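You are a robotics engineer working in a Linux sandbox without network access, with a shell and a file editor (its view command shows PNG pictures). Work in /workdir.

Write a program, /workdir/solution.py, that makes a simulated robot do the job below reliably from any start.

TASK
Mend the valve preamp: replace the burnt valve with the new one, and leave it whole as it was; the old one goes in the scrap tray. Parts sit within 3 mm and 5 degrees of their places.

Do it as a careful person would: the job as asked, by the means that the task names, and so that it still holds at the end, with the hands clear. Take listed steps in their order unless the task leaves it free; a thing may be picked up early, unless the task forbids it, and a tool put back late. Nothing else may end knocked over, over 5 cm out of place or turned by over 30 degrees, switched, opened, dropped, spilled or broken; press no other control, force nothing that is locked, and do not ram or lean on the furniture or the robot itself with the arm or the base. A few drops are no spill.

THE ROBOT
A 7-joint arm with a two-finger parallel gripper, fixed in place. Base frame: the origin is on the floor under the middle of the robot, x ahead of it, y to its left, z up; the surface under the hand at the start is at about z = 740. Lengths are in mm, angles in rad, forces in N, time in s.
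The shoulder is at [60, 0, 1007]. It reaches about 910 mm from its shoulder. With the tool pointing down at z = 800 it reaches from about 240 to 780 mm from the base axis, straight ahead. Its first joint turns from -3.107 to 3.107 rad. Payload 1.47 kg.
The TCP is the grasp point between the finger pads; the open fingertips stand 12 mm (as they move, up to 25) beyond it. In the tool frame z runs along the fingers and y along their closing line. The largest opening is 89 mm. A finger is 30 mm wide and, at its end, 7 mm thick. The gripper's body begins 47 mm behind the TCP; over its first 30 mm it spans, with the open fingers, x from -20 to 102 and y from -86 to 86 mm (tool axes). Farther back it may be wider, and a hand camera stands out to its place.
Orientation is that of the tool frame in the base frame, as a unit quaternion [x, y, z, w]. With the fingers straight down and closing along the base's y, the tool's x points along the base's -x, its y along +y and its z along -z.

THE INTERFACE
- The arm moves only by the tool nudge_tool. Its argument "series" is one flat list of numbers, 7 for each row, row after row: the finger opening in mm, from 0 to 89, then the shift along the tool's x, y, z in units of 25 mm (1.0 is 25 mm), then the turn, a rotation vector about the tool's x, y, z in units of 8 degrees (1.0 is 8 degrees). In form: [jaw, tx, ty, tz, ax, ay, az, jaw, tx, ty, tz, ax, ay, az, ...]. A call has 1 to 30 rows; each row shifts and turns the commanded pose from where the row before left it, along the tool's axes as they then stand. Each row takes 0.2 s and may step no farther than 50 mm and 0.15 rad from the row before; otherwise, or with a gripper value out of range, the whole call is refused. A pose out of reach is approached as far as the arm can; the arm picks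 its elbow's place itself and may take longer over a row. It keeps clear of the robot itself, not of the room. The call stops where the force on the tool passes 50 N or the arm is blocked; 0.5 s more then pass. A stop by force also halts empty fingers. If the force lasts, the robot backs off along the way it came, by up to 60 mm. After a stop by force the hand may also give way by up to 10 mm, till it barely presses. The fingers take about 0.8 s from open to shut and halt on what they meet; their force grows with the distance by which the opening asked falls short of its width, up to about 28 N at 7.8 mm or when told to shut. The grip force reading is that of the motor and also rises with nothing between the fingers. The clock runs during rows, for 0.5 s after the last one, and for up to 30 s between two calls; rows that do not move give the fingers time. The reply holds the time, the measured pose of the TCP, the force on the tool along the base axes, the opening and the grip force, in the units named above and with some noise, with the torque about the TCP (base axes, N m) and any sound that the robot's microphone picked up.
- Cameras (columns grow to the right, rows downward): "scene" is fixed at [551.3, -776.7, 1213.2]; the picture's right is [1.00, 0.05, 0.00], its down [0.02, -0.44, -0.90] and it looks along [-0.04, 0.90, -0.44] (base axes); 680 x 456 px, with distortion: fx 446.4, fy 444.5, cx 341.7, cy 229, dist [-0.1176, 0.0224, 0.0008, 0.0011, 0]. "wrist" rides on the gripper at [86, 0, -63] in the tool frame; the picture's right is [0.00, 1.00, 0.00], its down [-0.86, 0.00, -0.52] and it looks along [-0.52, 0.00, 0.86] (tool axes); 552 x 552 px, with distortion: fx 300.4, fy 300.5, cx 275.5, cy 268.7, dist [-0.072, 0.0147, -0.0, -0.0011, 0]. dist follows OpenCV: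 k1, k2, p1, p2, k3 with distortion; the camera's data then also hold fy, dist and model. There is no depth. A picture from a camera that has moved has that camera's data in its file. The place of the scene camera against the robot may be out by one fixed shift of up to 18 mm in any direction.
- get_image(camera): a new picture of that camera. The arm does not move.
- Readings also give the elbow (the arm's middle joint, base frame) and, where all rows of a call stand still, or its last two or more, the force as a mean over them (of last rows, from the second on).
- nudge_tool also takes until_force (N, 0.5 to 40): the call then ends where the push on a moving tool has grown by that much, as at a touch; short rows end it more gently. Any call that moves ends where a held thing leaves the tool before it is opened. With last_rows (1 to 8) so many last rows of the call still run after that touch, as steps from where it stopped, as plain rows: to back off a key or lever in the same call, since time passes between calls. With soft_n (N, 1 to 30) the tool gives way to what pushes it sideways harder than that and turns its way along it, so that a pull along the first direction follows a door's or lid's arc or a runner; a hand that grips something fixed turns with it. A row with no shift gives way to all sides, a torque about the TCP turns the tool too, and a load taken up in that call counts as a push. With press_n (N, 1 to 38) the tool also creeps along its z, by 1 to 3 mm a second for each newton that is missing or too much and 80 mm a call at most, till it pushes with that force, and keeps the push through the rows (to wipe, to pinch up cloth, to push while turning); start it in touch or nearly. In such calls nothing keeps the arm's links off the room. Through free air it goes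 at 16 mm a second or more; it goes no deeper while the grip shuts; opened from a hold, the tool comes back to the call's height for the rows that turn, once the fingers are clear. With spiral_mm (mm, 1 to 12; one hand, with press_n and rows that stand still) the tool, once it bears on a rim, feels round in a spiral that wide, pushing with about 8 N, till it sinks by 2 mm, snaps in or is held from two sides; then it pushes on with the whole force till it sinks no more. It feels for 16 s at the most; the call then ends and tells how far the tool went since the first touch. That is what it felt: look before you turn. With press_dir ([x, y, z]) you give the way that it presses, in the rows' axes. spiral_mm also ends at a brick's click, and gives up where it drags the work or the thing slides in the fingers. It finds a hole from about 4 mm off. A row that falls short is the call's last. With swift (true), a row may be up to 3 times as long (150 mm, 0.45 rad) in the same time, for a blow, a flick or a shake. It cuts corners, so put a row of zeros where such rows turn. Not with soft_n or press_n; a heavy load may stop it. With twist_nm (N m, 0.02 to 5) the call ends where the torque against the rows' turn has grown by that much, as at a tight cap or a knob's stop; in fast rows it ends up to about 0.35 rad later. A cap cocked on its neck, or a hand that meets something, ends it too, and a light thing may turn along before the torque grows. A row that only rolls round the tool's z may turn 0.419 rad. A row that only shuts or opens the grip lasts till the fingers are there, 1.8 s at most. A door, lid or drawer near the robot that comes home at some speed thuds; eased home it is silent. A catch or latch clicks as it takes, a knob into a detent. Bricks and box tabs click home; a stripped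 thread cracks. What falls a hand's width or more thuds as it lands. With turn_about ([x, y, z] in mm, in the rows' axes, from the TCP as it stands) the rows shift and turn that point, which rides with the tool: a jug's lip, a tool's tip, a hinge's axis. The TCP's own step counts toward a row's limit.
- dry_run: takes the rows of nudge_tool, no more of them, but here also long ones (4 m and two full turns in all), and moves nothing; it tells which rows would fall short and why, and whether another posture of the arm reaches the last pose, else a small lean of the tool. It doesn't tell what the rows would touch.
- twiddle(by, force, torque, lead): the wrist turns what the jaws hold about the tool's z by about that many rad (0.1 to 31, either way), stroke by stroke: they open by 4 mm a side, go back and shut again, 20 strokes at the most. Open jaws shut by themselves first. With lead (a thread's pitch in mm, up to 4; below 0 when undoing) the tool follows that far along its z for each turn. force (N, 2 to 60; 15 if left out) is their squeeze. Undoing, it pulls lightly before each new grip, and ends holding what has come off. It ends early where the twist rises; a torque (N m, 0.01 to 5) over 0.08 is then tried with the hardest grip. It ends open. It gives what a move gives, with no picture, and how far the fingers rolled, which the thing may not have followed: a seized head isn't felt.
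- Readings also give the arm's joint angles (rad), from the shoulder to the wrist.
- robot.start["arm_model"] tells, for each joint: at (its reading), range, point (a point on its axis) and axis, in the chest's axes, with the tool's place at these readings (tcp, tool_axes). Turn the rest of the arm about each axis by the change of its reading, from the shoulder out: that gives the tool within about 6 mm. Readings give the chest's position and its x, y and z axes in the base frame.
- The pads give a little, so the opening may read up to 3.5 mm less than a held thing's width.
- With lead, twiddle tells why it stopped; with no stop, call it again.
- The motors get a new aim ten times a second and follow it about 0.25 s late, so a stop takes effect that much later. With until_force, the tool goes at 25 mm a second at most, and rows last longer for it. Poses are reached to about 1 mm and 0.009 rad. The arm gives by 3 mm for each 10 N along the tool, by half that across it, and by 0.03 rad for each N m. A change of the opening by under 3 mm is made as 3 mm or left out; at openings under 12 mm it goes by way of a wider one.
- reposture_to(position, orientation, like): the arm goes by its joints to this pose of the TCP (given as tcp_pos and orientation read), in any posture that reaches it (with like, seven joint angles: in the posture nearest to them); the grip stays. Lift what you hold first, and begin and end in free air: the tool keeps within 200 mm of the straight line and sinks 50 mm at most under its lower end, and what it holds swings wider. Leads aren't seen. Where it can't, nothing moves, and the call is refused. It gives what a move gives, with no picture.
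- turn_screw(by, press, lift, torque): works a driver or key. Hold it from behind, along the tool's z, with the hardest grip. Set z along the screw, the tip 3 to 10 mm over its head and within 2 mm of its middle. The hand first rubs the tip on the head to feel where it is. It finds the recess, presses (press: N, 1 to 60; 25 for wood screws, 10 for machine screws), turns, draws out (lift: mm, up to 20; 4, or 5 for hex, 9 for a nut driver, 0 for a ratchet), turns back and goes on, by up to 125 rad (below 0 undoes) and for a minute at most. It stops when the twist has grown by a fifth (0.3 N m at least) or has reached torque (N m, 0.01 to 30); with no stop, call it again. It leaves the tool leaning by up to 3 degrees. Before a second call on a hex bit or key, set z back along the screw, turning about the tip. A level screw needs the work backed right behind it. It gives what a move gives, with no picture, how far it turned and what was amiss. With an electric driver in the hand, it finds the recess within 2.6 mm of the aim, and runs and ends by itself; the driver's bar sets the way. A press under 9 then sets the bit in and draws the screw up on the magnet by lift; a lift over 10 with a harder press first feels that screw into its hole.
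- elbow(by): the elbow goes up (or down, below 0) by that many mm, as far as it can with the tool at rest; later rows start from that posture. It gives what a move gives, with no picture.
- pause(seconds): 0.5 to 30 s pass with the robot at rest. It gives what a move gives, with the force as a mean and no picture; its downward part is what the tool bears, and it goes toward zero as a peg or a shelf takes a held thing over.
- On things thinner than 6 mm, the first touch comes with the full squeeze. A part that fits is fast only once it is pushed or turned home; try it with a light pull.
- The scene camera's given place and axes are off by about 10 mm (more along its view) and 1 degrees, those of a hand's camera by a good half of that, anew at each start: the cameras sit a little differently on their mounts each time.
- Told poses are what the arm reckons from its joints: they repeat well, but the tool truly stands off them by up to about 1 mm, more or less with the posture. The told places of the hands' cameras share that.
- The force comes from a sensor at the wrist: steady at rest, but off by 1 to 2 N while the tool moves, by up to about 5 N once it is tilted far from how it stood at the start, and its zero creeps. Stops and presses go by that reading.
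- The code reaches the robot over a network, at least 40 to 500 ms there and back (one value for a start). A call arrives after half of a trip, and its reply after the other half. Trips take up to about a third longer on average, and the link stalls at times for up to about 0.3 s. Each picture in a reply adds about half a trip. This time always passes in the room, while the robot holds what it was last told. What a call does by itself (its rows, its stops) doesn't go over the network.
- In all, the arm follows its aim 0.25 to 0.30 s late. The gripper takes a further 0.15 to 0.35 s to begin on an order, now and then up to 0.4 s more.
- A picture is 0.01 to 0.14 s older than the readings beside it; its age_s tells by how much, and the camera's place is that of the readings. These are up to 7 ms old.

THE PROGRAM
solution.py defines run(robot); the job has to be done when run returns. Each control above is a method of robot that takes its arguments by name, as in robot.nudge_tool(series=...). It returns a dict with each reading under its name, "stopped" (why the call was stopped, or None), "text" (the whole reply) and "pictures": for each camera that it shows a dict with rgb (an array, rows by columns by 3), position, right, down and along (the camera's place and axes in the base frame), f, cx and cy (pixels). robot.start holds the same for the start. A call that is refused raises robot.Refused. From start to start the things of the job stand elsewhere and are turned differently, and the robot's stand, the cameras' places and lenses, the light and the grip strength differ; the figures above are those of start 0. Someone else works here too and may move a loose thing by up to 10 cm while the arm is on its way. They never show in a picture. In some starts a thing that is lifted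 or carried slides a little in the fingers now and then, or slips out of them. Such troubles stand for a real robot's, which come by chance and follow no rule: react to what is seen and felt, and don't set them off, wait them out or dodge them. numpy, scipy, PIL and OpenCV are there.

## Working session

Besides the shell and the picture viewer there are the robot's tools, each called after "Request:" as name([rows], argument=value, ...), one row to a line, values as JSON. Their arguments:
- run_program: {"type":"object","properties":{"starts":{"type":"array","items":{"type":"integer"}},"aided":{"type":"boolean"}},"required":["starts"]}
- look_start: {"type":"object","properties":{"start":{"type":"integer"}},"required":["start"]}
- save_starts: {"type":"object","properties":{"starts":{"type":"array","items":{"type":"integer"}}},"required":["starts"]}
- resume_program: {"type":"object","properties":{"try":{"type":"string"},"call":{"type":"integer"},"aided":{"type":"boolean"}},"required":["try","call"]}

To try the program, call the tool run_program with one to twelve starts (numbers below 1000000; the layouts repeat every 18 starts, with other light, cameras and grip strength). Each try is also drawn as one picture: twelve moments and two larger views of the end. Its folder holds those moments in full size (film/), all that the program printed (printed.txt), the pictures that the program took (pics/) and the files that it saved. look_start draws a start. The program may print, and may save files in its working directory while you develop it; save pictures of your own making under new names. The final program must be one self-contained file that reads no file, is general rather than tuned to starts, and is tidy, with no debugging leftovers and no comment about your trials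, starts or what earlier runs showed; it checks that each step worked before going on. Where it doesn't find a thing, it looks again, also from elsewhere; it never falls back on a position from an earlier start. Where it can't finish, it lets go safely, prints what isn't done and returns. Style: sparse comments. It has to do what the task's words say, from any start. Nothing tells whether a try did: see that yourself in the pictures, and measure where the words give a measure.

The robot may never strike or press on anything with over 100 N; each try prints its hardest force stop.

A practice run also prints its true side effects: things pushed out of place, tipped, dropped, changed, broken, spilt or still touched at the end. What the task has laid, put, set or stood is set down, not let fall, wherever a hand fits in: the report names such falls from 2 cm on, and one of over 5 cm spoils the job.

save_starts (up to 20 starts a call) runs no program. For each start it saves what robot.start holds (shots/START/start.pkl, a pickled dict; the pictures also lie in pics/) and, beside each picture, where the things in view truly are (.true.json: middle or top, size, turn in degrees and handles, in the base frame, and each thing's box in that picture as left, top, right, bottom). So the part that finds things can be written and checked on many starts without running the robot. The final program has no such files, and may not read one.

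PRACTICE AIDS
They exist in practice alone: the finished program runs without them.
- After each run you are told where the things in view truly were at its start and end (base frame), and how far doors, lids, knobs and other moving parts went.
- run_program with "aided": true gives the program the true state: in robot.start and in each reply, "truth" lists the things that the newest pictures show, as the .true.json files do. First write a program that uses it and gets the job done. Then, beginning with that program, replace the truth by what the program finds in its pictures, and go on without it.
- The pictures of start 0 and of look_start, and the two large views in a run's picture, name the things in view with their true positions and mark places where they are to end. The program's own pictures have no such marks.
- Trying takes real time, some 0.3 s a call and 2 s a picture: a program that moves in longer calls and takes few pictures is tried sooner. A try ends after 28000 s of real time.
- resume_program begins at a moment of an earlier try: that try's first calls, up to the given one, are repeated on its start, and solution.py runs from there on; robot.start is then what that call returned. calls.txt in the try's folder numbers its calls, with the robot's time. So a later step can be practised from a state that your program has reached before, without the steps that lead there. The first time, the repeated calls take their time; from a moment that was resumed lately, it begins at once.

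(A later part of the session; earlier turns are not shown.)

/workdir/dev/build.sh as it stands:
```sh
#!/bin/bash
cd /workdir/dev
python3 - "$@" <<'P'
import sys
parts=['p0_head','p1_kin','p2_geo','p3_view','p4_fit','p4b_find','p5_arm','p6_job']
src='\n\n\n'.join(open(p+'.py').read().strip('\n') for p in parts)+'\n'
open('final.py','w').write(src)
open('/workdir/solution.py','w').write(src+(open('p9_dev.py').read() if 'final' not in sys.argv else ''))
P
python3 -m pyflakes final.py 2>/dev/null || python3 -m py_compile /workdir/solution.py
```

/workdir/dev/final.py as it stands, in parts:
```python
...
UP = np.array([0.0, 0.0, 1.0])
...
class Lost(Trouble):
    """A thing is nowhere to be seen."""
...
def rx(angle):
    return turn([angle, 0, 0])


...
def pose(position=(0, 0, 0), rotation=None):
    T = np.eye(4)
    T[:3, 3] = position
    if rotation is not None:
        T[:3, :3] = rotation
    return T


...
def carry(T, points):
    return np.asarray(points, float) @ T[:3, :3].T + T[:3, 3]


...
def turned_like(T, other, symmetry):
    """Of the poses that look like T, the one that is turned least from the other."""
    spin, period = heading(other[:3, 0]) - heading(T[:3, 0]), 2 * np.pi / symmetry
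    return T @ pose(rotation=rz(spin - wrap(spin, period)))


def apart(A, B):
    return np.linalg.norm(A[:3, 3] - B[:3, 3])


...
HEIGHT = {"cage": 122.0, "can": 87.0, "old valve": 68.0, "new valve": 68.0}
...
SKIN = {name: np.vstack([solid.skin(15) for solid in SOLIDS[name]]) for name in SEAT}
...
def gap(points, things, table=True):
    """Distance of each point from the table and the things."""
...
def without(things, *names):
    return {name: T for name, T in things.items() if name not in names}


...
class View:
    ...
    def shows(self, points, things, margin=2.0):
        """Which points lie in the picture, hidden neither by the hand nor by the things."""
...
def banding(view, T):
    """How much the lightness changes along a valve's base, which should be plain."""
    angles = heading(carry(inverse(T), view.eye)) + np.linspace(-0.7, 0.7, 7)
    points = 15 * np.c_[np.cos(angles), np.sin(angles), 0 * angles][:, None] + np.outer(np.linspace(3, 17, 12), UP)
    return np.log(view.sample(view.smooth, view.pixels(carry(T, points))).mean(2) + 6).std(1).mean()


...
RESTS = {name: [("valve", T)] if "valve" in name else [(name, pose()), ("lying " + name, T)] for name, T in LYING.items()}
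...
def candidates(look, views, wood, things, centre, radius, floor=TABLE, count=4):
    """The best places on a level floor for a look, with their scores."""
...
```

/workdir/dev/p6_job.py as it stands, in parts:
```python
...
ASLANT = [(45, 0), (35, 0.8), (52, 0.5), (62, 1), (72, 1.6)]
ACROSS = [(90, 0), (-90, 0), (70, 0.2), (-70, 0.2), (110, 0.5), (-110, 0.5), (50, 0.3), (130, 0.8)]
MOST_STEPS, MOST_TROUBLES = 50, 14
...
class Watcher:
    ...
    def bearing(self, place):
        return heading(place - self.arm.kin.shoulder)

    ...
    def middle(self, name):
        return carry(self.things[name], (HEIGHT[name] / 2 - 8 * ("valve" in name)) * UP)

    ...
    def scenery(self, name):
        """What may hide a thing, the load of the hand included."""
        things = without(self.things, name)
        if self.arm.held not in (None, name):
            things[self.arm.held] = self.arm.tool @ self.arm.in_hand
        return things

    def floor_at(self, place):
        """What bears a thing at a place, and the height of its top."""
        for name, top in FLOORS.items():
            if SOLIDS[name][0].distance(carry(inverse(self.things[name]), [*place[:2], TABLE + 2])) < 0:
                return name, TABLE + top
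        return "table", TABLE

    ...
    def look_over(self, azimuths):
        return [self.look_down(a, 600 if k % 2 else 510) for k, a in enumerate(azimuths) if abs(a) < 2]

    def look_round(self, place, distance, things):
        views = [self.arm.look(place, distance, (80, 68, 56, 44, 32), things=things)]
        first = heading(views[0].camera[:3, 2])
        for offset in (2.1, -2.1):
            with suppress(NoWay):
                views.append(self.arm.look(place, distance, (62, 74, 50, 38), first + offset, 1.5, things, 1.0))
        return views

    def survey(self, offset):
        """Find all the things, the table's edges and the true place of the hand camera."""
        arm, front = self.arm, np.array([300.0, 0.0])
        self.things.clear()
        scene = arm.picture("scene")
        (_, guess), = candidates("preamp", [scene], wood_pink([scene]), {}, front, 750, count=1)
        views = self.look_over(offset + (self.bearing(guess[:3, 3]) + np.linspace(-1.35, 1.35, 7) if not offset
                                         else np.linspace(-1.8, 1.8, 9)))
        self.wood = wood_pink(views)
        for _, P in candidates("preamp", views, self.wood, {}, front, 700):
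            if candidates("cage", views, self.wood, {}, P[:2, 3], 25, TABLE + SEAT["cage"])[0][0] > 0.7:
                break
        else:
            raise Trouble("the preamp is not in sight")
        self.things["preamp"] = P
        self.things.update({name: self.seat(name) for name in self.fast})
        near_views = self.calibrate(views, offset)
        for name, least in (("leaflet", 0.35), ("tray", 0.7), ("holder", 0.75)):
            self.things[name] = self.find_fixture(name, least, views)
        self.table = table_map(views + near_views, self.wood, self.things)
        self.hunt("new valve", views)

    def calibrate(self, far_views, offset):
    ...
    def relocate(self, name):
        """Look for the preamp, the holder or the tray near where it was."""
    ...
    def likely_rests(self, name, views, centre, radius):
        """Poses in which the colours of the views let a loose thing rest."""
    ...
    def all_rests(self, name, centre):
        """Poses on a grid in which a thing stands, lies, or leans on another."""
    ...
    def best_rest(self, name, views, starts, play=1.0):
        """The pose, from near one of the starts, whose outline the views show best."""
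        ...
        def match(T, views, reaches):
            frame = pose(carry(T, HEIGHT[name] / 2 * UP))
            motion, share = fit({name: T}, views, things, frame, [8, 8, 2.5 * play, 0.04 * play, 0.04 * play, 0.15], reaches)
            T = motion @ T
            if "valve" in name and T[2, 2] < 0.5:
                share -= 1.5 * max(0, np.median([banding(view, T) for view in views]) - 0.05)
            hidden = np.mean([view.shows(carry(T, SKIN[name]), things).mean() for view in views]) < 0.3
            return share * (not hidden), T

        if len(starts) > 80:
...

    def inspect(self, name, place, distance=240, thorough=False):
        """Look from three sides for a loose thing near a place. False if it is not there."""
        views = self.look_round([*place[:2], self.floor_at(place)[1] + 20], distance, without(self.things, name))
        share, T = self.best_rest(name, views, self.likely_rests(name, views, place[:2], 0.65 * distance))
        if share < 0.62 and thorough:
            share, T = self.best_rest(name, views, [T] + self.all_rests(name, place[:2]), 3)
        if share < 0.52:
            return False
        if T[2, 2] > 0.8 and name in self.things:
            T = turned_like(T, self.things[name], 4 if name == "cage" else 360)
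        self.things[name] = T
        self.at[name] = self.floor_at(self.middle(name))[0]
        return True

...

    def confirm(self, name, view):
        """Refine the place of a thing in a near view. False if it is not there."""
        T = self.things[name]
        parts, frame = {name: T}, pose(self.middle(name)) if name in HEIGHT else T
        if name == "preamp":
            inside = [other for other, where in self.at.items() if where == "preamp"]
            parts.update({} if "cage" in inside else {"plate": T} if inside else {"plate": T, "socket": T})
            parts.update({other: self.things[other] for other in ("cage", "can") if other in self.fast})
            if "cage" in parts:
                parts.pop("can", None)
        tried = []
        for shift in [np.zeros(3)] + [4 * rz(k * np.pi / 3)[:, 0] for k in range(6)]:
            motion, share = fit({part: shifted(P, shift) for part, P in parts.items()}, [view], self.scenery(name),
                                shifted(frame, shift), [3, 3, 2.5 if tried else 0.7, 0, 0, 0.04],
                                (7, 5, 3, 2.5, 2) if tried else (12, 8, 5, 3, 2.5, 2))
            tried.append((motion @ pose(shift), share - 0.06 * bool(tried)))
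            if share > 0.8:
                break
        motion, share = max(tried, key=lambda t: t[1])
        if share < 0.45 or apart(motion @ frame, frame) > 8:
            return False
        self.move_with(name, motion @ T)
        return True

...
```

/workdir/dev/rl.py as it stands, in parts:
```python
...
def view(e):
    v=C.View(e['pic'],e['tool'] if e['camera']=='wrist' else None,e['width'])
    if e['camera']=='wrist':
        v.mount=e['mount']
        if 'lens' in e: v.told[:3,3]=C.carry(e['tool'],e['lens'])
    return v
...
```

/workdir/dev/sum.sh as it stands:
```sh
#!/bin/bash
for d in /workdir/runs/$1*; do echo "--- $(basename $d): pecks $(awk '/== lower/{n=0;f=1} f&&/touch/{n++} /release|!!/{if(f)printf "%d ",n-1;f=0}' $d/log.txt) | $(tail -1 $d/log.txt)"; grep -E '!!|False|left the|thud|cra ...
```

Request:
run_program(starts=[3003,6006,7007,9009,10010,11011,12012], aided=true)

```text
start 3003: the program ran to its end; ended at 669 s after 457 calls; force stops 0; side effects: none; picture: runs/023_start3003/film.png
truly, at the start (base frame, mm): valve preamp middle [196.0, 579.0, 792.0], turned -42.0 degrees; new valve middle [278.0, 712.0, 755.0], turned -111.0 degrees; shield can middle [151.0, 604.0, 843.0], turned -42.0 degrees; guard cage middle [151.0, 604.0, 855.0], turned -42.0 degrees; scrap tray top [383.0, 405.0, 744.0], turned -29.0 degrees; scrap tray middle [383.0, 405.0, 752.0], turned -29.0 degrees
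truly, at the end (base frame, mm): valve preamp middle [196.0, 580.0, 792.0], turned -42.0 degrees; shield can middle [151.0, 604.0, 843.0], turned -43.0 degrees; guard cage middle [151.0, 604.0, 855.0], turned -42.0 degrees; burnt valve middle [386.0, 406.0, 759.0], turned -130.0 degrees; scrap tray top [383.0, 405.0, 744.0], turned -29.0 degrees; valve holder middle [262.0, 796.0, 751.0], turned -69.0 degrees; scrap tray middle [383.0, 405.0, 752.0], turned -29.0 degrees
END t=669 calls 457 pics 62 cpu 62

start 6006: the program ran to its end; ended at 592 s after 391 calls; force stops 0; side effects: none; picture: runs/023_start6006/film.png
truly, at the start (base frame, mm): valve preamp middle [210.0, 522.0, 792.0], turned -57.0 degrees; new valve middle [132.0, 757.0, 756.0], turned -35.0 degrees; shield can middle [172.0, 558.0, 843.0], turned -57.0 degrees; guard cage middle [172.0, 558.0, 855.0], turned -57.0 degrees; scrap tray top [429.0, 386.0, 744.0], turned -60.0 degrees; scrap tray middle [429.0, 386.0, 752.0], turned -60.0 degrees
truly, at the end (base frame, mm): valve preamp middle [210.0, 522.0, 792.0], turned -57.0 degrees; shield can middle [172.0, 558.0, 843.0], turned -58.0 degrees; guard cage middle [172.0, 558.0, 855.0], turned -57.0 degrees; burnt valve middle [437.0, 390.0, 759.0], turned 29.0 degrees; scrap tray top [429.0, 386.0, 744.0], turned -60.0 degrees; valve holder middle [228.0, 751.0, 751.0], turned -45.0 degrees; scrap tray middle [429.0, 386.0, 752.0], turned -60.0 degrees
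END t=592 calls 391 pics 50 cpu 47

start 7007: the program ran to its end; ended at 820 s after 414 calls; force stops 0; side effects: none; picture: runs/023_start7007/film.png
truly, at the start (base frame, mm): valve preamp middle [239.0, 589.0, 792.0], turned -41.0 degrees; new valve middle [436.0, 493.0, 755.0], turned -103.0 degrees; shield can middle [194.0, 613.0, 843.0], turned -41.0 degrees; guard cage middle [194.0, 613.0, 855.0], turned -41.0 degrees; scrap tray top [559.0, 354.0, 744.0], turned -58.0 degrees
truly, at the end (base frame, mm): valve preamp middle [239.0, 589.0, 792.0], turned -41.0 degrees; new valve middle [194.0, 613.0, 841.0], turned -40.0 degrees; shield can middle [324.0, 818.0, 761.0], turned -26.0 degrees; guard cage middle [617.0, 77.0, 801.0], turned -40.0 degrees; burnt valve middle [560.0, 351.0, 759.0], turned -150.0 degrees; scrap tray top [559.0, 354.0, 744.0], turned -58.0 degrees; valve holder middle [368.0, 679.0, 751.0], turned -45.0 degrees; preamp leaflet middle [632.0, 746.0, 873.0], turned -60.0 degrees
Not done: the can is not in its place; the cage is not in its place (the hand cannot take the can to the table).
END t=820 calls 414 pics 80 cpu 890

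start 9009: the program ran to its end; ended at 533 s after 312 calls; force stops 0; side effects: none; picture: runs/023_start9009/film.png
truly, at the start (base frame, mm): valve preamp middle [564.0, -90.0, 792.0], turned -78.0 degrees; new valve middle [752.0, 98.0, 755.0], turned -140.0 degrees; shield can middle [541.0, -44.0, 843.0], turned -78.0 degrees; guard cage middle [541.0, -44.0, 855.0], turned -78.0 degrees; scrap tray top [754.0, -280.0, 744.0], turned -87.0 degrees
truly, at the end (base frame, mm): valve preamp middle [564.0, -90.0, 792.0], turned -78.0 degrees; shield can middle [542.0, -44.0, 843.0], turned -78.0 degrees; guard cage middle [542.0, -44.0, 855.0], turned -78.0 degrees; burnt valve middle [751.0, -275.0, 759.0], turned -168.0 degrees; scrap tray top [754.0, -280.0, 744.0], turned -87.0 degrees; scrap tray middle [754.0, -280.0, 752.0], turned -87.0 degrees
END t=533 calls 312 pics 44 cpu 348

start 10010: the program ran to its end; ended at 643 s after 446 calls; force stops 0; side effects: none; picture: runs/023_start10010/film.png
truly, at the start (base frame, mm): valve preamp middle [433.0, 78.0, 792.0], turned -122.0 degrees; new valve middle [453.0, 258.0, 755.0], turned -27.0 degrees; shield can middle [450.0, 127.0, 843.0], turned -122.0 degrees; guard cage middle [450.0, 127.0, 855.0], turned -122.0 degrees; scrap tray top [517.0, -192.0, 744.0], turned -65.0 degrees; valve holder middle [590.0, 270.0, 751.0], turned -90.0 degrees
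truly, at the end (base frame, mm): valve preamp middle [433.0, 78.0, 792.0], turned -122.0 degrees; guard cage middle [450.0, 127.0, 855.0], turned -122.0 degrees; burnt valve middle [517.0, -195.0, 759.0], turned -50.0 degrees; scrap tray top [517.0, -192.0, 744.0], turned -65.0 degrees; valve holder middle [590.0, 270.0, 751.0], turned -90.0 degrees
END t=643 calls 446 pics 60 cpu 64

start 11011: the program ran to its end; ended at 558 s after 365 calls; force stops 0; side effects: none; picture: runs/023_start11011/film.png
truly, at the start (base frame, mm): valve preamp middle [364.0, 324.0, 792.0], turned -20.0 degrees; new valve middle [193.0, 505.0, 755.0], turned 34.0 degrees; shield can middle [313.0, 329.0, 843.0], turned -20.0 degrees; guard cage middle [313.0, 329.0, 855.0], turned -20.0 degrees; scrap tray top [701.0, 420.0, 744.0], turned -56.0 degrees
truly, at the end (base frame, mm): valve preamp middle [364.0, 324.0, 792.0], turned -20.0 degrees; shield can middle [313.0, 329.0, 843.0], turned -25.0 degrees; guard cage middle [313.0, 329.0, 855.0], turned -20.0 degrees; burnt valve middle [699.0, 427.0, 759.0], turned -61.0 degrees; scrap tray top [701.0, 420.0, 744.0], turned -56.0 degrees
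END t=558 calls 365 pics 49 cpu 61

start 12012: the program ran to its end; ended at 840 s after 484 calls; force stops 0; side effects: none; picture: runs/023_start12012/film.png
truly, at the start (base frame, mm): valve preamp middle [612.0, 60.0, 792.0], turned -109.0 degrees; new valve middle [608.0, 316.0, 755.0], turned 34.0 degrees; shield can middle [617.0, 112.0, 843.0], turned -109.0 degrees; guard cage middle [617.0, 112.0, 855.0], turned -109.0 degrees; scrap tray top [833.0, -161.0, 744.0], turned -59.0 degrees
truly, at the end (base frame, mm): valve preamp middle [612.0, 60.0, 792.0], turned -109.0 degrees; shield can middle [617.0, 112.0, 843.0], turned -106.0 degrees; guard cage middle [617.0, 112.0, 855.0], turned -109.0 degrees; burnt valve middle [833.0, -160.0, 759.0], turned 17.0 degrees; scrap tray top [833.0, -161.0, 744.0], turned -59.0 degrees; valve holder middle [789.0, 320.0, 751.0], turned -90.0 degrees
END t=840 calls 481 pics 63 cpu 73
```

```bash
cd /workdir; dev/sum.sh 023 150 14; grep -n -A200 INJECT runs/023_start7007/log.txt | grep -v picture | cut -c1-190 | head -70
```

```text
--- 023_start10010: pecks 0 4 0 0 0 1 1 2 0  | END t=643 calls 446 pics 60 cpu 64
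INJECT drop new valve
   confirm(new valve) False share 0.73 moved [0. 0. 0.] 0.0 [0.1s]
--- 023_start11011: pecks 0 1 0 0 0 1 -1 0 0  | END t=558 calls 365 pics 49 cpu 61
INJECT drop can
      [251] nudge_tool [313.3 328.3 985.2] F [0.5 0.  0.4] w 54.8 heard thud | 
   !! lower(): the can has left the hand
--- 023_start12012: pecks 1 0 0 0 1 3 1 4 -1 0  | END t=840 calls 481 pics 63 cpu 73
INJECT drop cage
      [387] nudge_tool [ 618.5  110.9 1045.6] F [ 0.3  0.2 -0.1] w 39.6 heard thud | 
   !! lower(): the cage has left the hand
      [421] nudge_tool [617.5 110.7 969.3] F [ 0.2 -0.1 -0.3] w 0.0 heard None | stopped in row 3: the held thing left the tool; th
   !! pick(cage): the cage has left the hand
--- 023_start3003: pecks 0 2 0 0 0 1 1 1 0 0  | END t=669 calls 457 pics 62 cpu 62
INJECT drop cage
      [123] nudge_tool [ 151.1  605.1 1043.3] F [-0.3  0.   0. ] w 39.6 heard thud | 
--- 023_start6006: pecks 0 3 0 0 0 0 1 3 0  | END t=592 calls 391 pics 50 cpu 47
INJECT drop new valve
   !! gauge(): the new valve has left the hand
   !! lower(): the new valve has left the hand
--- 023_start7007: pecks 0 1 0 0 1 -1  | END t=820 calls 414 pics 80 cpu 890
      [133] nudge_tool [ 80.1 539.8 859.8] F [ 0.2 -0.4  0.1] w 24.7 heard None | stopped in row 3: the held thing left the tool; th
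INJECT drop can
      [246] nudge_tool [194.5 612.9 984. ] F [-1.1  0.9 -0.7] w 54.5 heard thud | 
   !! lower(): the can has left the hand
--- 023_start9009: pecks 1 0 0 0 1 0 0  | END t=533 calls 312 pics 44 cpu 348
INJECT drop old valve
   !! lower(): the old valve has left the hand
137:INJECT drop can
138-      [246] nudge_tool [194.5 612.9 984. ] F [-1.1  0.9 -0.7] w 54.5 heard thud | 
139-== lower() t=366 call 247
140-   !! lower(): the can has left the hand
141-   !! put_in(can): the can has left the hand
142-== recover(can) t=373 call 253
143-== locate(can) t=378 call 255
144-== relocate(preamp) t=378 call 255
146-   search(preamp) 0.94 0.98 [194.4 613. ] -42 [1.2s]
150-   best_rest(can) starts 35 share 0.42 [207.5 653.4 815.2] yaw -139.2 tilt 90.2 middle [174.9 625.4 815.1] | truth [324.0, 818.0, 761.0] yaw -26.0 tilt 90 [2.4s]
151-   best_rest(can) starts 6428 share 0.56 [208.2 648.  799.6] yaw 50.5 tilt 85.6 middle [179.4 616.3 802.9] | truth [324.0, 818.0, 761.0] yaw -26.0 tilt 90 [134.9s]
152-== park(can) t=398 call 270
153-   !! plan(can,table): the hand cannot take the can to the table
154-== lay_handy(can) t=398 call 270
155-   !! plan(can,table): the hand cannot take the can to the table
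156-   !! lay_handy(can): the hand cannot take the can to the table
157-   !! park(can): the hand cannot take the can to the table
158-== recover(can) t=398 call 270
159-== locate(can) t=432 call 272
160-== relocate(preamp) t=432 call 272
162-   search(preamp) 0.94 0.98 [194.  613.3] -42 [1.1s]
166-   best_rest(can) starts 35 share 0.42 [142.  588.7 816.2] yaw 49.0 tilt 91.1 middle [170.4 621.  815.4] | truth [324.0, 818.0, 761.0] yaw -26.0 tilt 90 [2.1s]
167-   best_rest(can) starts 6781 share 0.57 [225.9 577.9 811. ] yaw -126.8 tilt 82.4 middle [253.9 610.1 816.7] | truth [324.0, 818.0, 761.0] yaw -26.0 tilt 90 [147.6s]
168-== park(can) t=450 call 284
169-   !! plan(can,table): the hand cannot take the can to the table
170-== lay_handy(can) t=450 call 284
171-   !! plan(can,table): the hand cannot take the can to the table
172-   !! lay_handy(can): the hand cannot take the can to the table
173-   !! park(can): the hand cannot take the can to the table
174-== recover(can) t=450 call 284
175-== locate(can) t=484 call 286
176-== relocate(preamp) t=484 call 286
178-   search(preamp) 0.92 0.98 [194.  613.6] -42 [0.9s]
182-   best_rest(can) starts 29 share 0.46 [223.9 561.2 815.6] yaw -34.9 tilt 89.9 middle [188.4 585.5 815.6] | truth [324.0, 818.0, 761.0] yaw -26.0 tilt 90 [1.7s]
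183-   best_rest(can) starts 6304 share 0.76 [148.8 581.6 796.8] yaw 55.2 tilt 96.9 middle [174.7 615.6 791.6] | truth [324.0, 818.0, 761.0] yaw -26.0 tilt 90 [133.9s]
184-== park(can) t=500 call 298
185-   !! plan(can,table): the hand cannot take the can to the table
186-== lay_handy(can) t=500 call 298
187-   !! plan(can,table): the hand cannot take the can to the table
188-   !! lay_handy(can): the hand cannot take the can to the table
189-   !! park(can): the hand cannot take the can to the table
190-== recover(can) t=500 call 298
191-== locate(can) t=533 call 300
192-== relocate(preamp) t=533 call 300
194-   search(preamp) 0.94 0.98 [194.3 613.3] -42 [1.1s]
198-   best_rest(can) starts 39 share 0.43 [232.6 624.2 813.8] yaw -136.5 tilt 90.2 middle [201.4 594.6 813.7] | truth [324.0, 818.0, 761.0] yaw -26.0 tilt 90 [2.5s]
199-   best_rest(can) starts 6945 share 0.63 [205.5 647.7 803.7] yaw -126.8 tilt 95.9 middle [177.6 615.2 799.3] | truth [324.0, 818.0, 761.0] yaw -26.0 tilt 90 [151.7s]
200-== park(can) t=548 call 312
201-   !! plan(can,table): the hand cannot take the can to the table
202-== lay_handy(can) t=548 call 312
203-   !! plan(can,table): the hand cannot take the can to the table
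204-   !! lay_handy(can): the hand cannot take the can to the table
205-   !! park(can): the hand cannot take the can to the table
206-== recover(can) t=548 call 312
207-== locate(can) t=582 call 314
208-== relocate(preamp) t=582 call 314
210-   search(preamp) 0.92 0.97 [193.9 613.2] -42 [1.1s]
214-   best_rest(can) starts 35 share 0.43 [118.4 619.9 815.6] yaw -22.5 tilt 90.1 middle [158.1 603.4 815.6] | truth [324.0, 818.0, 761.0] yaw -26.0 tilt 90 [2.7s]
215-   best_rest(can) starts 6910 share 0.52 [184.2 602.5 872.3] yaw 61.6 tilt 157.5 middle [188.5 618.4 832.6] | truth [324.0, 818.0, 761.0] yaw -26.0 tilt 90 [186.4s]
216-== hunt(can) t=597 call 326
224-   best_rest(can) starts 23 share 0.72 [304.9 779.1 760.3] yaw 63.7 tilt 90.4 middle [324.  817.6 760.1] | truth [324.0, 818.0, 761.0] yaw -26.0 tilt 90 [1.2s]
225-== park(can) t=666 call 349
226-   !! plan(can,table): the hand cannot take the can to the table
227-== lay_handy(can) t=666 call 349
228-   !! plan(can,table): the hand cannot take the can to the table
229-   !! lay_handy(can): the hand cannot take the can to the table
230-   !! park(can): the hand cannot take the can to the table
231-== recover(can) t=666 call 349
232-== locate(can) t=674 call 351
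235-   best_rest(can) starts 25 share 0.70 [304.7 779.5 760.2] yaw 63.6 tilt 90.2 middle [323.8 818.  760. ] | truth [324.0, 818.0, 761.0] yaw -26.0 tilt 90 [1.3s]
```

```bash
cd /workdir/dev; python3 - <<'E'
s=open('p6_job.py').read()
old=s[s.index('    def inspect(self'):s.index('    def confirm(self')]
new='''    def inspect(self, name, place, thorough=False):
        """Look from three sides for a loose thing near a place. False if it is not there."""
        distance = 240 if "valve" in name else 300
        views = self.look_round([*place[:2], self.floor_at(place)[1] + 20], distance, without(self.things, name))
        share, T = self.best_rest(name, views, self.likely_rests(name, views, place[:2], 0.65 * distance))
        if share < 0.62 and thorough:
            share, T = self.best_rest(name, views, [T] + self.all_rests(name, place[:2]), 3)
        if share < 0.52:
            return False
        if T[2, 2] > 0.8 and name in self.things:
            T = turned_like(T, self.things[name], 4 if name == "cage" else 360)
        self.things[name] = T
        self.at[name] = self.floor_at(self.middle(name))[0]
        return True

    def hunt(self, name, offset, views=None):
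        """Look all over the table for a loose thing. False if it is not found."""
        centre = self.things["preamp"][:3, 3]
        views = views or self.look_over(self.bearing(centre) + offset + np.linspace(-1.35, 1.35, 7))
        found = [f for look, _ in RESTS[name]
                 for f in candidates(look, views, self.wood, self.scenery(name), centre[:2], 750)]
        tried = []
        for _, ground in sorted(found, key=lambda f: -f[0]):
            if len(tried) < 4 and all(apart(ground, T) > 80 for T in tried):
                tried.append(ground)
                with suppress(NoWay):
                    if self.inspect(name, ground[:3, 3]):
                        return True
        return False

    def locate(self, name):
        """Look afresh for a thing and for what bears it."""
        if self.at[name] in self.things:
            self.relocate(self.at[name])
        if name in self.fast:
            return
        self.stripe_known = False
        place = self.middle(name)
        if not (self.inspect(name, place) or self.hunt(name, 0) or self.inspect(name, place, thorough=True)
                or self.hunt(name, 0.22)):
            raise Lost(f"the {name} is not in sight")

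'''
s=s.replace(old,new)
s=s.replace('''        self.hunt("new valve", views)
''','''        if not (self.hunt("new valve", 0, views) or self.hunt("new valve", 0.22)):
            raise Lost("the new valve is not in sight")
''')
s=s.replace('''            T = motion @ T
            if "valve" in name and T[2, 2] < 0.5:
                share -= 1.5 * max(0, np.median([banding(view, T) for view in views]) - 0.05)
            hidden = np.mean([view.shows(carry(T, SKIN[name]), things).mean() for view in views]) < 0.3
            return share * (not hidden), T
''','''            T, skin = motion @ T, carry(motion @ T, SKIN[name])
            if "valve" in name and T[2, 2] < 0.5:
                share -= 1.5 * max(0, np.median([banding(view, T) for view in views]) - 0.05)
            sunk = T[2, 2] < 0.8 and gap(skin, things).min() < -10
            hidden = np.mean([view.shows(skin, things).mean() for view in views]) < 0.3
            return share * (not (sunk or hidden)), T
''')
s=s.replace("(50, 0.3), (130, 0.8)]","(50, 0.3), (130, 0.8), (140, 1.5)]")
open('p6_job.py','w').write(s)
E
./build.sh; grep -n "best_rest" ../runs/023_start{9009,6006,3003,12012,11011,10010}/log.txt | cut -c12-200
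```

```text
_start9009/log.txt:25:   best_rest(new valve) starts 14 share 0.75 [773.9  81.8 756.1] yaw 143.7 tilt 92.3 middle [753.   97.1 755.1] | truth [752.0, 98.0, 755.0] yaw -140.0 tilt 92 [1.1s]
_start9009/log.txt:95:   best_rest(old valve) starts 12 share 0.51 [ 750.5 -280.8  760.6] yaw -86.8 tilt 90.6 middle [ 752.  -306.7  760.3] | truth [751.0, -275.0, 759.0] yaw -168.0 tilt 94
_start9009/log.txt:96:   best_rest(old valve) starts 11214 share 0.85 [ 752.1 -301.8  761.2] yaw 91.5 tilt 93.8 middle [ 750.6 -275.9  759.5] | truth [751.0, -275.0, 759.0] yaw -168.0 tilt 
_start6006/log.txt:20:   best_rest(new valve) starts 14 share 0.75 [143.5 780.6 756.6] yaw -113.3 tilt 92.0 middle [133.2 756.8 755.7] | truth [132.0, 757.0, 756.0] yaw -35.0 tilt 93 [1.0s]
_start6006/log.txt:129:   best_rest(new valve) starts 18 share 0.81 [174.9 557.4 816.2] yaw -57.1 tilt 1.1 middle [174.4 557.3 842.2] | truth [173.0, 558.0, 842.0] yaw -50.0 tilt 0 [1.5s]
_start3003/log.txt:19:   best_rest(new valve) starts 14 share 0.80 [302.6 701.9 756.8] yaw 157.8 tilt 93.2 middle [278.5 711.7 755.4] | truth [278.0, 712.0, 755.0] yaw -111.0 tilt 94 [1.1s]
_start3003/log.txt:72:   best_rest(cage) starts 31 share 0.78 [150.7 604.7 794.4] yaw -42.1 tilt 0.2 middle [150.5 604.8 855.4] | truth [151.0, 604.0, 856.0] yaw -42.0 tilt 0 [0.8s]
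_start3003/log.txt:190:   best_rest(new valve) starts 14 share 0.94 [261.2 794.7 762. ] yaw 21.2 tilt 0.8 middle [261.2 794.4 788. ] | truth [261.0, 794.0, 788.0] yaw -99.0 tilt 0 [0.7s]
_start12012/log.txt:21:   best_rest(new valve) starts 14 share 0.70 [590.5 333.8 755.9] yaw -42.9 tilt 91.3 middle [609.5 316.  755.3] | truth [608.0, 316.0, 755.0] yaw 34.0 tilt 92 [1.0s]
_start12012/log.txt:215:   best_rest(cage) starts 25 share 0.65 [617.7 110.6 795.3] yaw -110.7 tilt 0.3 middle [618.  110.5 856.3] | truth [617.0, 112.0, 856.0] yaw -110.0 tilt 0 [1.7s]
_start12012/log.txt:229:   best_rest(cage) starts 25 share 0.79 [615.5 109.2 797.7] yaw -105.5 tilt 4.1 middle [613.8 105.2 858.6] | truth [613.0, 106.0, 859.0] yaw -105.0 tilt 4 [1.7s]
_start11011/log.txt:24:   best_rest(new valve) starts 14 share 0.81 [173.5 523.2 756.5] yaw -43.2 tilt 90.9 middle [192.5 505.5 756.1] | truth [193.0, 505.0, 755.0] yaw 34.0 tilt 92 [0.9s]
_start11011/log.txt:154:   best_rest(can) starts 31 share 0.96 [314.1 329.5 801.1] yaw -19.6 tilt 0.3 middle [313.9 329.3 844.1] | truth [313.0, 329.0, 844.0] yaw -24.0 tilt 0 [2.1s]
_start10010/log.txt:21:   best_rest(new valve) starts 16 share 0.72 [458.3 284.1 755.8] yaw -103.6 tilt 92.4 middle [452.2 258.9 754.7] | truth [453.0, 258.0, 755.0] yaw -27.0 tilt 92 [1.2s
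_start10010/log.txt:124:   best_rest(new valve) starts 10 share 0.95 [589.9 271.4 761.7] yaw 0.1 tilt 0.5 middle [589.7 271.4 787.7] | truth [590.0, 270.0, 788.0] yaw -69.0 tilt 0 [0.8s]
_start10010/log.txt:181:   best_rest(new valve) starts 12 share 0.73 [450.9 126.5 815.4] yaw -122.0 tilt 1.7 middle [450.3 126.9 841.4] | truth [450.0, 127.0, 842.0] yaw -121.0 tilt 0 [0.8s
```

```bash
cd /workdir/dev; python3 - <<'E'
s=open('p6_job.py').read()
s=s.replace('''        if share < 0.62 and thorough:
''','''        if T[2, 2] < 0.5:
            flipped = [T @ pose(k * HEIGHT[name] * UP, rx(np.pi)) for k in (0.3, 0.55, 0.8, 1)]
            share, T = self.best_rest(name, views, [T] + flipped)
        if share < 0.62 and thorough:
''')
open('p6_job.py','w').write(s)
E
./build.sh; grep -n "hunt\|inspect" sim.py | head
```

```text
(no output)
```

Request:
run_program(starts=[108,109,110,111,112,113,114,115,116], aided=true)

```text
start 108: the program ran to its end; ended at 405 s after 281 calls; force stops 0; side effects: none; picture: runs/024_start108/film.png
truly, at the start (base frame, mm): valve preamp middle [442.0, -6.0, 792.0], turned -105.0 degrees; new valve middle [485.0, 259.0, 755.0], turned -69.0 degrees; shield can middle [444.0, 45.0, 843.0], turned -105.0 degrees; guard cage middle [444.0, 45.0, 855.0], turned -105.0 degrees; scrap tray top [601.0, -271.0, 744.0], turned -67.0 degrees; scrap tray middle [601.0, -271.0, 752.0], turned -67.0 degrees
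truly, at the end (base frame, mm): valve preamp middle [442.0, -6.0, 792.0], turned -105.0 degrees; shield can middle [444.0, 45.0, 843.0], turned -105.0 degrees; guard cage middle [444.0, 45.0, 855.0], turned -105.0 degrees; burnt valve middle [592.0, -272.0, 759.0], turned 13.0 degrees; scrap tray top [601.0, -271.0, 744.0], turned -67.0 degrees; valve holder middle [590.0, 220.0, 751.0], turned -90.0 degrees
END t=405 calls 281 pics 39 cpu 53

start 109: the program ran to its end; ended at 456 s after 307 calls; force stops 0; side effects: none; picture: runs/024_start109/film.png
truly, at the start (base frame, mm): valve preamp middle [396.0, 313.0, 792.0], turned -37.0 degrees; new valve middle [478.0, 116.0, 755.0], turned 38.0 degrees; shield can middle [349.0, 333.0, 843.0], turned -37.0 degrees; guard cage middle [349.0, 333.0, 855.0], turned -37.0 degrees; scrap tray top [471.0, -36.0, 744.0], turned -97.0 degrees
truly, at the end (base frame, mm): valve preamp middle [396.0, 313.0, 792.0], turned -37.0 degrees; shield can middle [349.0, 333.0, 843.0], turned -36.0 degrees; guard cage middle [349.0, 333.0, 855.0], turned -37.0 degrees; burnt valve middle [477.0, -36.0, 759.0], turned 162.0 degrees; scrap tray top [471.0, -36.0, 744.0], turned -97.0 degrees; valve holder middle [591.0, 369.0, 751.0], turned -90.0 degrees
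END t=456 calls 307 pics 40 cpu 59

start 110: the program ran to its end; ended at 511 s after 345 calls; force stops 0; side effects: none; picture: runs/024_start110/film.png
truly, at the start (base frame, mm): valve preamp middle [433.0, 78.0, 792.0], turned -122.0 degrees; new valve middle [453.0, 258.0, 755.0], turned -27.0 degrees; shield can middle [450.0, 127.0, 843.0], turned -122.0 degrees; guard cage middle [450.0, 127.0, 855.0], turned -122.0 degrees; scrap tray top [517.0, -192.0, 744.0], turned -65.0 degrees; scrap tray middle [517.0, -192.0, 752.0], turned -65.0 degrees
truly, at the end (base frame, mm): valve preamp middle [433.0, 78.0, 792.0], turned -122.0 degrees; shield can middle [450.0, 127.0, 843.0], turned -119.0 degrees; guard cage middle [450.0, 127.0, 855.0], turned -122.0 degrees; burnt valve middle [516.0, -195.0, 759.0], turned -51.0 degrees; scrap tray top [517.0, -192.0, 744.0], turned -65.0 degrees; valve holder middle [590.0, 270.0, 751.0], turned -90.0 degrees
END t=511 calls 345 pics 43 cpu 61

start 111: the program ran to its end; ended at 581 s after 385 calls; force stops 0; side effects: none; picture: runs/024_start111/film.png
truly, at the start (base frame, mm): valve preamp middle [369.0, 527.0, 792.0], turned -46.0 degrees; new valve middle [194.0, 710.0, 755.0], turned 72.0 degrees; shield can middle [326.0, 555.0, 843.0], turned -46.0 degrees; guard cage middle [326.0, 555.0, 855.0], turned -46.0 degrees; scrap tray top [639.0, 385.0, 744.0], turned -30.0 degrees
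truly, at the end (base frame, mm): valve preamp middle [369.0, 527.0, 792.0], turned -46.0 degrees; shield can middle [326.0, 555.0, 843.0], turned -46.0 degrees; guard cage middle [326.0, 555.0, 855.0], turned -46.0 degrees; burnt valve middle [637.0, 386.0, 759.0], turned 51.0 degrees; scrap tray top [639.0, 385.0, 744.0], turned -30.0 degrees; valve holder middle [297.0, 750.0, 751.0], turned -45.0 degrees
END t=581 calls 383 pics 55 cpu 65

start 112: the program ran to its end; ended at 529 s after 318 calls; force stops 0; side effects: none; picture: runs/024_start112/film.png
truly, at the start (base frame, mm): valve preamp middle [321.0, 375.0, 792.0], turned -49.0 degrees; new valve middle [144.0, 475.0, 755.0], turned -151.0 degrees; shield can middle [280.0, 405.0, 843.0], turned -49.0 degrees; guard cage middle [280.0, 405.0, 855.0], turned -49.0 degrees; scrap tray top [579.0, 423.0, 744.0], turned -13.0 degrees
truly, at the end (base frame, mm): valve preamp middle [321.0, 375.0, 792.0], turned -49.0 degrees; shield can middle [280.0, 405.0, 843.0], turned -49.0 degrees; guard cage middle [280.0, 405.0, 855.0], turned -49.0 degrees; burnt valve middle [578.0, 425.0, 759.0], turned -92.0 degrees; scrap tray top [579.0, 423.0, 744.0], turned -13.0 degrees; scrap tray middle [579.0, 423.0, 752.0], turned -13.0 degrees; valve holder middle [262.0, 714.0, 751.0], turned -45.0 degrees
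END t=529 calls 318 pics 45 cpu 65

start 113: the program ran to its end; ended at 520 s after 358 calls; force stops 0; side effects: none; picture: runs/024_start113/film.png
truly, at the start (base frame, mm): valve preamp middle [239.0, 589.0, 792.0], turned -41.0 degrees; new valve middle [436.0, 493.0, 755.0], turned -103.0 degrees; shield can middle [194.0, 613.0, 843.0], turned -41.0 degrees; guard cage middle [194.0, 613.0, 855.0], turned -41.0 degrees; scrap tray top [559.0, 354.0, 744.0], turned -58.0 degrees; valve holder middle [368.0, 679.0, 751.0], turned -45.0 degrees
truly, at the end (base frame, mm): valve preamp middle [239.0, 589.0, 792.0], turned -41.0 degrees; shield can middle [194.0, 613.0, 843.0], turned -42.0 degrees; guard cage middle [194.0, 613.0, 855.0], turned -41.0 degrees; burnt valve middle [557.0, 353.0, 759.0], turned -157.0 degrees; scrap tray top [559.0, 354.0, 744.0], turned -58.0 degrees; valve holder middle [368.0, 679.0, 751.0], turned -45.0 degrees
END t=520 calls 358 pics 42 cpu 57

start 114: the program ran to its end; ended at 596 s after 354 calls; force stops 0; side effects: none; picture: runs/024_start114/film.png
truly, at the start (base frame, mm): valve preamp middle [612.0, 60.0, 792.0], turned -109.0 degrees; new valve middle [608.0, 316.0, 755.0], turned 34.0 degrees; shield can middle [617.0, 112.0, 843.0], turned -109.0 degrees; guard cage middle [617.0, 112.0, 855.0], turned -109.0 degrees; scrap tray top [833.0, -161.0, 744.0], turned -59.0 degrees
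truly, at the end (base frame, mm): valve preamp middle [612.0, 60.0, 792.0], turned -109.0 degrees; shield can middle [617.0, 112.0, 843.0], turned -109.0 degrees; guard cage middle [617.0, 112.0, 855.0], turned -109.0 degrees; burnt valve middle [833.0, -160.0, 759.0], turned 29.0 degrees; scrap tray top [833.0, -161.0, 744.0], turned -59.0 degrees; valve holder middle [789.0, 320.0, 751.0], turned -90.0 degrees
END t=596 calls 352 pics 46 cpu 53

start 115: the program ran to its end; ended at 422 s after 287 calls; force stops 0; side effects: none; picture: runs/024_start115/film.png
truly, at the start (base frame, mm): valve preamp middle [382.0, 270.0, 792.0], turned -47.0 degrees; new valve middle [237.0, 456.0, 755.0], turned -37.0 degrees; shield can middle [340.0, 299.0, 843.0], turned -47.0 degrees; guard cage middle [340.0, 299.0, 855.0], turned -47.0 degrees; scrap tray top [533.0, 341.0, 744.0], turned -55.0 degrees; scrap tray middle [533.0, 341.0, 752.0], turned -55.0 degrees
truly, at the end (base frame, mm): valve preamp middle [382.0, 270.0, 792.0], turned -47.0 degrees; shield can middle [340.0, 299.0, 843.0], turned -47.0 degrees; guard cage middle [340.0, 299.0, 855.0], turned -47.0 degrees; burnt valve middle [534.0, 340.0, 759.0], turned -144.0 degrees; scrap tray top [533.0, 341.0, 744.0], turned -55.0 degrees; scrap tray middle [533.0, 341.0, 752.0], turned -55.0 degrees; valve holder middle [298.0, 608.0, 751.0], turned -45.0 degrees
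END t=422 calls 287 pics 38 cpu 56

start 116: the program ran to its end; ended at 586 s after 369 calls; force stops 0; side effects: none; picture: runs/024_start116/film.png
truly, at the start (base frame, mm): valve preamp middle [438.0, -468.0, 792.0], turned -72.0 degrees; new valve middle [686.0, -349.0, 755.0], turned -66.0 degrees; shield can middle [411.0, -424.0, 843.0], turned -72.0 degrees; guard cage middle [411.0, -424.0, 855.0], turned -72.0 degrees; scrap tray top [274.0, -613.0, 744.0], turned -133.0 degrees
truly, at the end (base frame, mm): valve preamp middle [438.0, -468.0, 792.0], turned -72.0 degrees; shield can middle [411.0, -424.0, 843.0], turned -83.0 degrees; guard cage middle [411.0, -424.0, 855.0], turned -72.0 degrees; burnt valve middle [275.0, -608.0, 759.0], turned 137.0 degrees; scrap tray top [274.0, -613.0, 744.0], turned -133.0 degrees; scrap tray middle [274.0, -613.0, 752.0], turned -133.0 degrees
END t=586 calls 366 pics 47 cpu 62
```

```bash
cd /workdir; dev/sum.sh 024 150 14; for d in runs/024*; do echo $(basename $d) snaps $(grep -c "heard.*snap" $d/log.txt); done
```

```text
--- 024_start108: pecks 1 0 0 0 1 0 0  | END t=405 calls 281 pics 39 cpu 53
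--- 024_start109: pecks 3 0 0 0 1 1 0  | END t=456 calls 307 pics 40 cpu 59
--- 024_start110: pecks 0 1 0 0 0 1 3 0  | END t=511 calls 345 pics 43 cpu 61
--- 024_start111: pecks 0 1 0 0 0 1 1 0 0  | END t=581 calls 383 pics 55 cpu 65
   confirm(cage) False share 0.22 moved [0. 0. 0.] 0.0 [0.2s]
   !! pick(cage): the cage was not where it had been
--- 024_start112: pecks 1 0 0 0 1 0 0  | END t=529 calls 318 pics 45 cpu 65
   confirm(cage) False share 0.18 moved [0. 0. 0.] 0.0 [0.2s]
   !! pick(cage): the cage was not where it had been
--- 024_start113: pecks 0 1 0 0 0 1 5 0  | END t=520 calls 358 pics 42 cpu 57
--- 024_start114: pecks 1 0 0 0 1 1 0 0  | END t=596 calls 352 pics 46 cpu 53
--- 024_start115: pecks 1 0 0 0 1 0 0  | END t=422 calls 287 pics 38 cpu 56
--- 024_start116: pecks 1 0 0 0 1 6 0  | END t=586 calls 366 pics 47 cpu 62
   confirm(cage) False share 0.13 moved [0. 0. 0.] 0.0 [0.2s]
   !! pick(cage): the cage was not where it had been
024_start108 snaps 3
024_start109 snaps 3
024_start110 snaps 3
024_start111 snaps 3
024_start112 snaps 3
024_start113 snaps 3
024_start114 snaps 3
024_start115 snaps 3
024_start116 snaps 3
```

Request:
run_program(starts=[117,118,119,120,121,122,123,124,125], aided=true)

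```text
start 117: the program ran to its end; ended at 456 s after 287 calls; force stops 0; side effects: none; picture: runs/025_start117/film.png
truly, at the start (base frame, mm): valve preamp middle [564.0, -90.0, 792.0], turned -78.0 degrees; new valve middle [752.0, 98.0, 755.0], turned -140.0 degrees; shield can middle [541.0, -44.0, 843.0], turned -78.0 degrees; guard cage middle [541.0, -44.0, 855.0], turned -78.0 degrees; scrap tray top [754.0, -280.0, 744.0], turned -87.0 degrees
truly, at the end (base frame, mm): valve preamp middle [564.0, -90.0, 792.0], turned -78.0 degrees; shield can middle [542.0, -44.0, 843.0], turned -78.0 degrees; guard cage middle [542.0, -44.0, 855.0], turned -78.0 degrees; burnt valve middle [753.0, -278.0, 759.0], turned -174.0 degrees; scrap tray top [754.0, -280.0, 744.0], turned -87.0 degrees; scrap tray middle [754.0, -280.0, 752.0], turned -87.0 degrees
END t=456 calls 287 pics 42 cpu 62

start 118: the program ran to its end; ended at 484 s after 300 calls; force stops 0; side effects: none; picture: runs/025_start118/film.png
truly, at the start (base frame, mm): valve preamp middle [212.0, 458.0, 792.0], turned -49.0 degrees; new valve middle [343.0, 699.0, 755.0], turned 67.0 degrees; shield can middle [170.0, 488.0, 843.0], turned -49.0 degrees; guard cage middle [170.0, 488.0, 855.0], turned -49.0 degrees; scrap tray top [594.0, 355.0, 744.0], turned -14.0 degrees
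truly, at the end (base frame, mm): valve preamp middle [212.0, 458.0, 792.0], turned -49.0 degrees; shield can middle [170.0, 488.0, 843.0], turned -49.0 degrees; guard cage middle [170.0, 488.0, 855.0], turned -49.0 degrees; burnt valve middle [593.0, 355.0, 759.0], turned 74.0 degrees; scrap tray top [594.0, 355.0, 744.0], turned -14.0 degrees; valve holder middle [256.0, 657.0, 751.0], turned -82.0 degrees
END t=484 calls 300 pics 40 cpu 50

start 119: the program ran to its end; ended at 613 s after 357 calls; force stops 0; side effects: none; picture: runs/025_start119/film.png
truly, at the start (base frame, mm): valve preamp middle [316.0, 364.0, 792.0], turned -37.0 degrees; new valve middle [213.0, 495.0, 755.0], turned -141.0 degrees; shield can middle [269.0, 385.0, 843.0], turned -37.0 degrees; guard cage middle [269.0, 385.0, 855.0], turned -37.0 degrees; scrap tray top [595.0, 256.0, 744.0], turned -42.0 degrees; scrap tray middle [595.0, 256.0, 752.0], turned -42.0 degrees; preamp leaflet middle [563.0, 680.0, 873.0], turned -42.0 degrees; valve holder middle [262.0, 644.0, 751.0], turned -45.0 degrees
truly, at the end (base frame, mm): valve preamp middle [316.0, 364.0, 792.0], turned -37.0 degrees; shield can middle [269.0, 385.0, 843.0], turned -37.0 degrees; guard cage middle [269.0, 385.0, 855.0], turned -37.0 degrees; burnt valve middle [594.0, 254.0, 759.0], turned 50.0 degrees; valve holder middle [262.0, 643.0, 751.0], turned -45.0 degrees
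END t=613 calls 356 pics 46 cpu 58

start 120: the program ran to its end; ended at 488 s after 348 calls; force stops 0; side effects: none; picture: runs/025_start120/film.png
truly, at the start (base frame, mm): valve preamp middle [210.0, 522.0, 792.0], turned -57.0 degrees; new valve middle [132.0, 757.0, 756.0], turned -35.0 degrees; shield can middle [172.0, 558.0, 843.0], turned -57.0 degrees; guard cage middle [172.0, 558.0, 855.0], turned -57.0 degrees; scrap tray top [429.0, 386.0, 744.0], turned -60.0 degrees; scrap tray middle [429.0, 386.0, 752.0], turned -60.0 degrees
truly, at the end (base frame, mm): valve preamp middle [210.0, 522.0, 792.0], turned -57.0 degrees; shield can middle [172.0, 558.0, 843.0], turned -57.0 degrees; guard cage middle [172.0, 558.0, 855.0], turned -57.0 degrees; burnt valve middle [436.0, 387.0, 759.0], turned 29.0 degrees; scrap tray top [429.0, 386.0, 744.0], turned -60.0 degrees; valve holder middle [226.0, 750.0, 751.0], turned -45.0 degrees; scrap tray middle [429.0, 386.0, 752.0], turned -60.0 degrees
END t=488 calls 348 pics 45 cpu 51

start 121: the program ran to its end; ended at 476 s after 316 calls; force stops 0; side effects: none; picture: runs/025_start121/film.png
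truly, at the start (base frame, mm): valve preamp middle [364.0, 324.0, 792.0], turned -20.0 degrees; new valve middle [193.0, 505.0, 755.0], turned 34.0 degrees; shield can middle [313.0, 329.0, 843.0], turned -20.0 degrees; guard cage middle [313.0, 329.0, 855.0], turned -20.0 degrees; scrap tray top [701.0, 420.0, 744.0], turned -56.0 degrees
truly, at the end (base frame, mm): valve preamp middle [364.0, 324.0, 792.0], turned -20.0 degrees; shield can middle [313.0, 329.0, 843.0], turned -20.0 degrees; guard cage middle [313.0, 329.0, 855.0], turned -20.0 degrees; burnt valve middle [698.0, 429.0, 759.0], turned -60.0 degrees; scrap tray top [701.0, 420.0, 744.0], turned -56.0 degrees
END t=476 calls 316 pics 41 cpu 58

start 122: the program ran to its end; ended at 538 s after 338 calls; force stops 0; side effects: none; picture: runs/025_start122/film.png
truly, at the start (base frame, mm): valve preamp middle [497.0, 275.0, 792.0], turned -37.0 degrees; new valve middle [343.0, 386.0, 755.0], turned 137.0 degrees; shield can middle [450.0, 296.0, 843.0], turned -37.0 degrees; guard cage middle [450.0, 296.0, 855.0], turned -37.0 degrees; scrap tray top [730.0, 343.0, 744.0], turned -41.0 degrees
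truly, at the end (base frame, mm): valve preamp middle [497.0, 275.0, 792.0], turned -37.0 degrees; shield can middle [450.0, 296.0, 843.0], turned -37.0 degrees; guard cage middle [450.0, 296.0, 855.0], turned -37.0 degrees; burnt valve middle [727.0, 343.0, 759.0], turned -129.0 degrees; scrap tray top [730.0, 343.0, 744.0], turned -41.0 degrees; scrap tray middle [730.0, 343.0, 752.0], turned -41.0 degrees
END t=538 calls 338 pics 42 cpu 58

start 123: the program ran to its end; ended at 668 s after 474 calls; force stops 0; side effects: none; picture: runs/025_start123/film.png
truly, at the start (base frame, mm): valve preamp middle [196.0, 579.0, 792.0], turned -42.0 degrees; new valve middle [278.0, 712.0, 755.0], turned -111.0 degrees; shield can middle [151.0, 604.0, 843.0], turned -42.0 degrees; guard cage middle [151.0, 604.0, 855.0], turned -42.0 degrees; scrap tray top [383.0, 405.0, 744.0], turned -29.0 degrees
truly, at the end (base frame, mm): valve preamp middle [196.0, 580.0, 792.0], turned -42.0 degrees; shield can middle [151.0, 604.0, 843.0], turned -43.0 degrees; guard cage middle [151.0, 604.0, 855.0], turned -42.0 degrees; burnt valve middle [383.0, 406.0, 759.0], turned -129.0 degrees; scrap tray top [383.0, 405.0, 744.0], turned -29.0 degrees; valve holder middle [262.0, 795.0, 751.0], turned -69.0 degrees; scrap tray middle [383.0, 405.0, 752.0], turned -29.0 degrees
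END t=668 calls 474 pics 61 cpu 56

start 124: the program ran to its end; ended at 502 s after 340 calls; force stops 0; side effects: none; picture: runs/025_start124/film.png
truly, at the start (base frame, mm): valve preamp middle [537.0, 168.0, 792.0], turned -84.0 degrees; new valve middle [729.0, 84.0, 755.0], turned 155.0 degrees; shield can middle [520.0, 217.0, 843.0], turned -84.0 degrees; guard cage middle [520.0, 217.0, 855.0], turned -84.0 degrees; scrap tray top [562.0, -61.0, 744.0], turned -168.0 degrees; scrap tray middle [562.0, -61.0, 752.0], turned -168.0 degrees
truly, at the end (base frame, mm): valve preamp middle [537.0, 168.0, 792.0], turned -84.0 degrees; shield can middle [520.0, 217.0, 843.0], turned -80.0 degrees; guard cage middle [520.0, 217.0, 855.0], turned -84.0 degrees; burnt valve middle [561.0, -62.0, 759.0], turned 5.0 degrees; scrap tray top [562.0, -61.0, 744.0], turned -168.0 degrees; valve holder middle [690.0, 170.0, 751.0], turned -90.0 degrees; scrap tray middle [562.0, -61.0, 752.0], turned -168.0 degrees
END t=502 calls 340 pics 42 cpu 58

start 125: the program ran to its end; ended at 555 s after 360 calls; force stops 0; side effects: none; picture: runs/025_start125/film.png
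truly, at the start (base frame, mm): valve preamp middle [501.0, -2.0, 792.0], turned -95.0 degrees; new valve middle [662.0, 240.0, 755.0], turned -173.0 degrees; shield can middle [494.0, 49.0, 843.0], turned -95.0 degrees; guard cage middle [494.0, 49.0, 855.0], turned -95.0 degrees; scrap tray top [738.0, 22.0, 744.0], turned -113.0 degrees
truly, at the end (base frame, mm): valve preamp middle [501.0, -2.0, 792.0], turned -95.0 degrees; shield can middle [494.0, 49.0, 843.0], turned -96.0 degrees; guard cage middle [494.0, 49.0, 855.0], turned -95.0 degrees; burnt valve middle [736.0, 20.0, 759.0], turned 149.0 degrees; scrap tray top [738.0, 22.0, 744.0], turned -113.0 degrees; scrap tray middle [738.0, 22.0, 752.0], turned -113.0 degrees
END t=555 calls 360 pics 43 cpu 57
```

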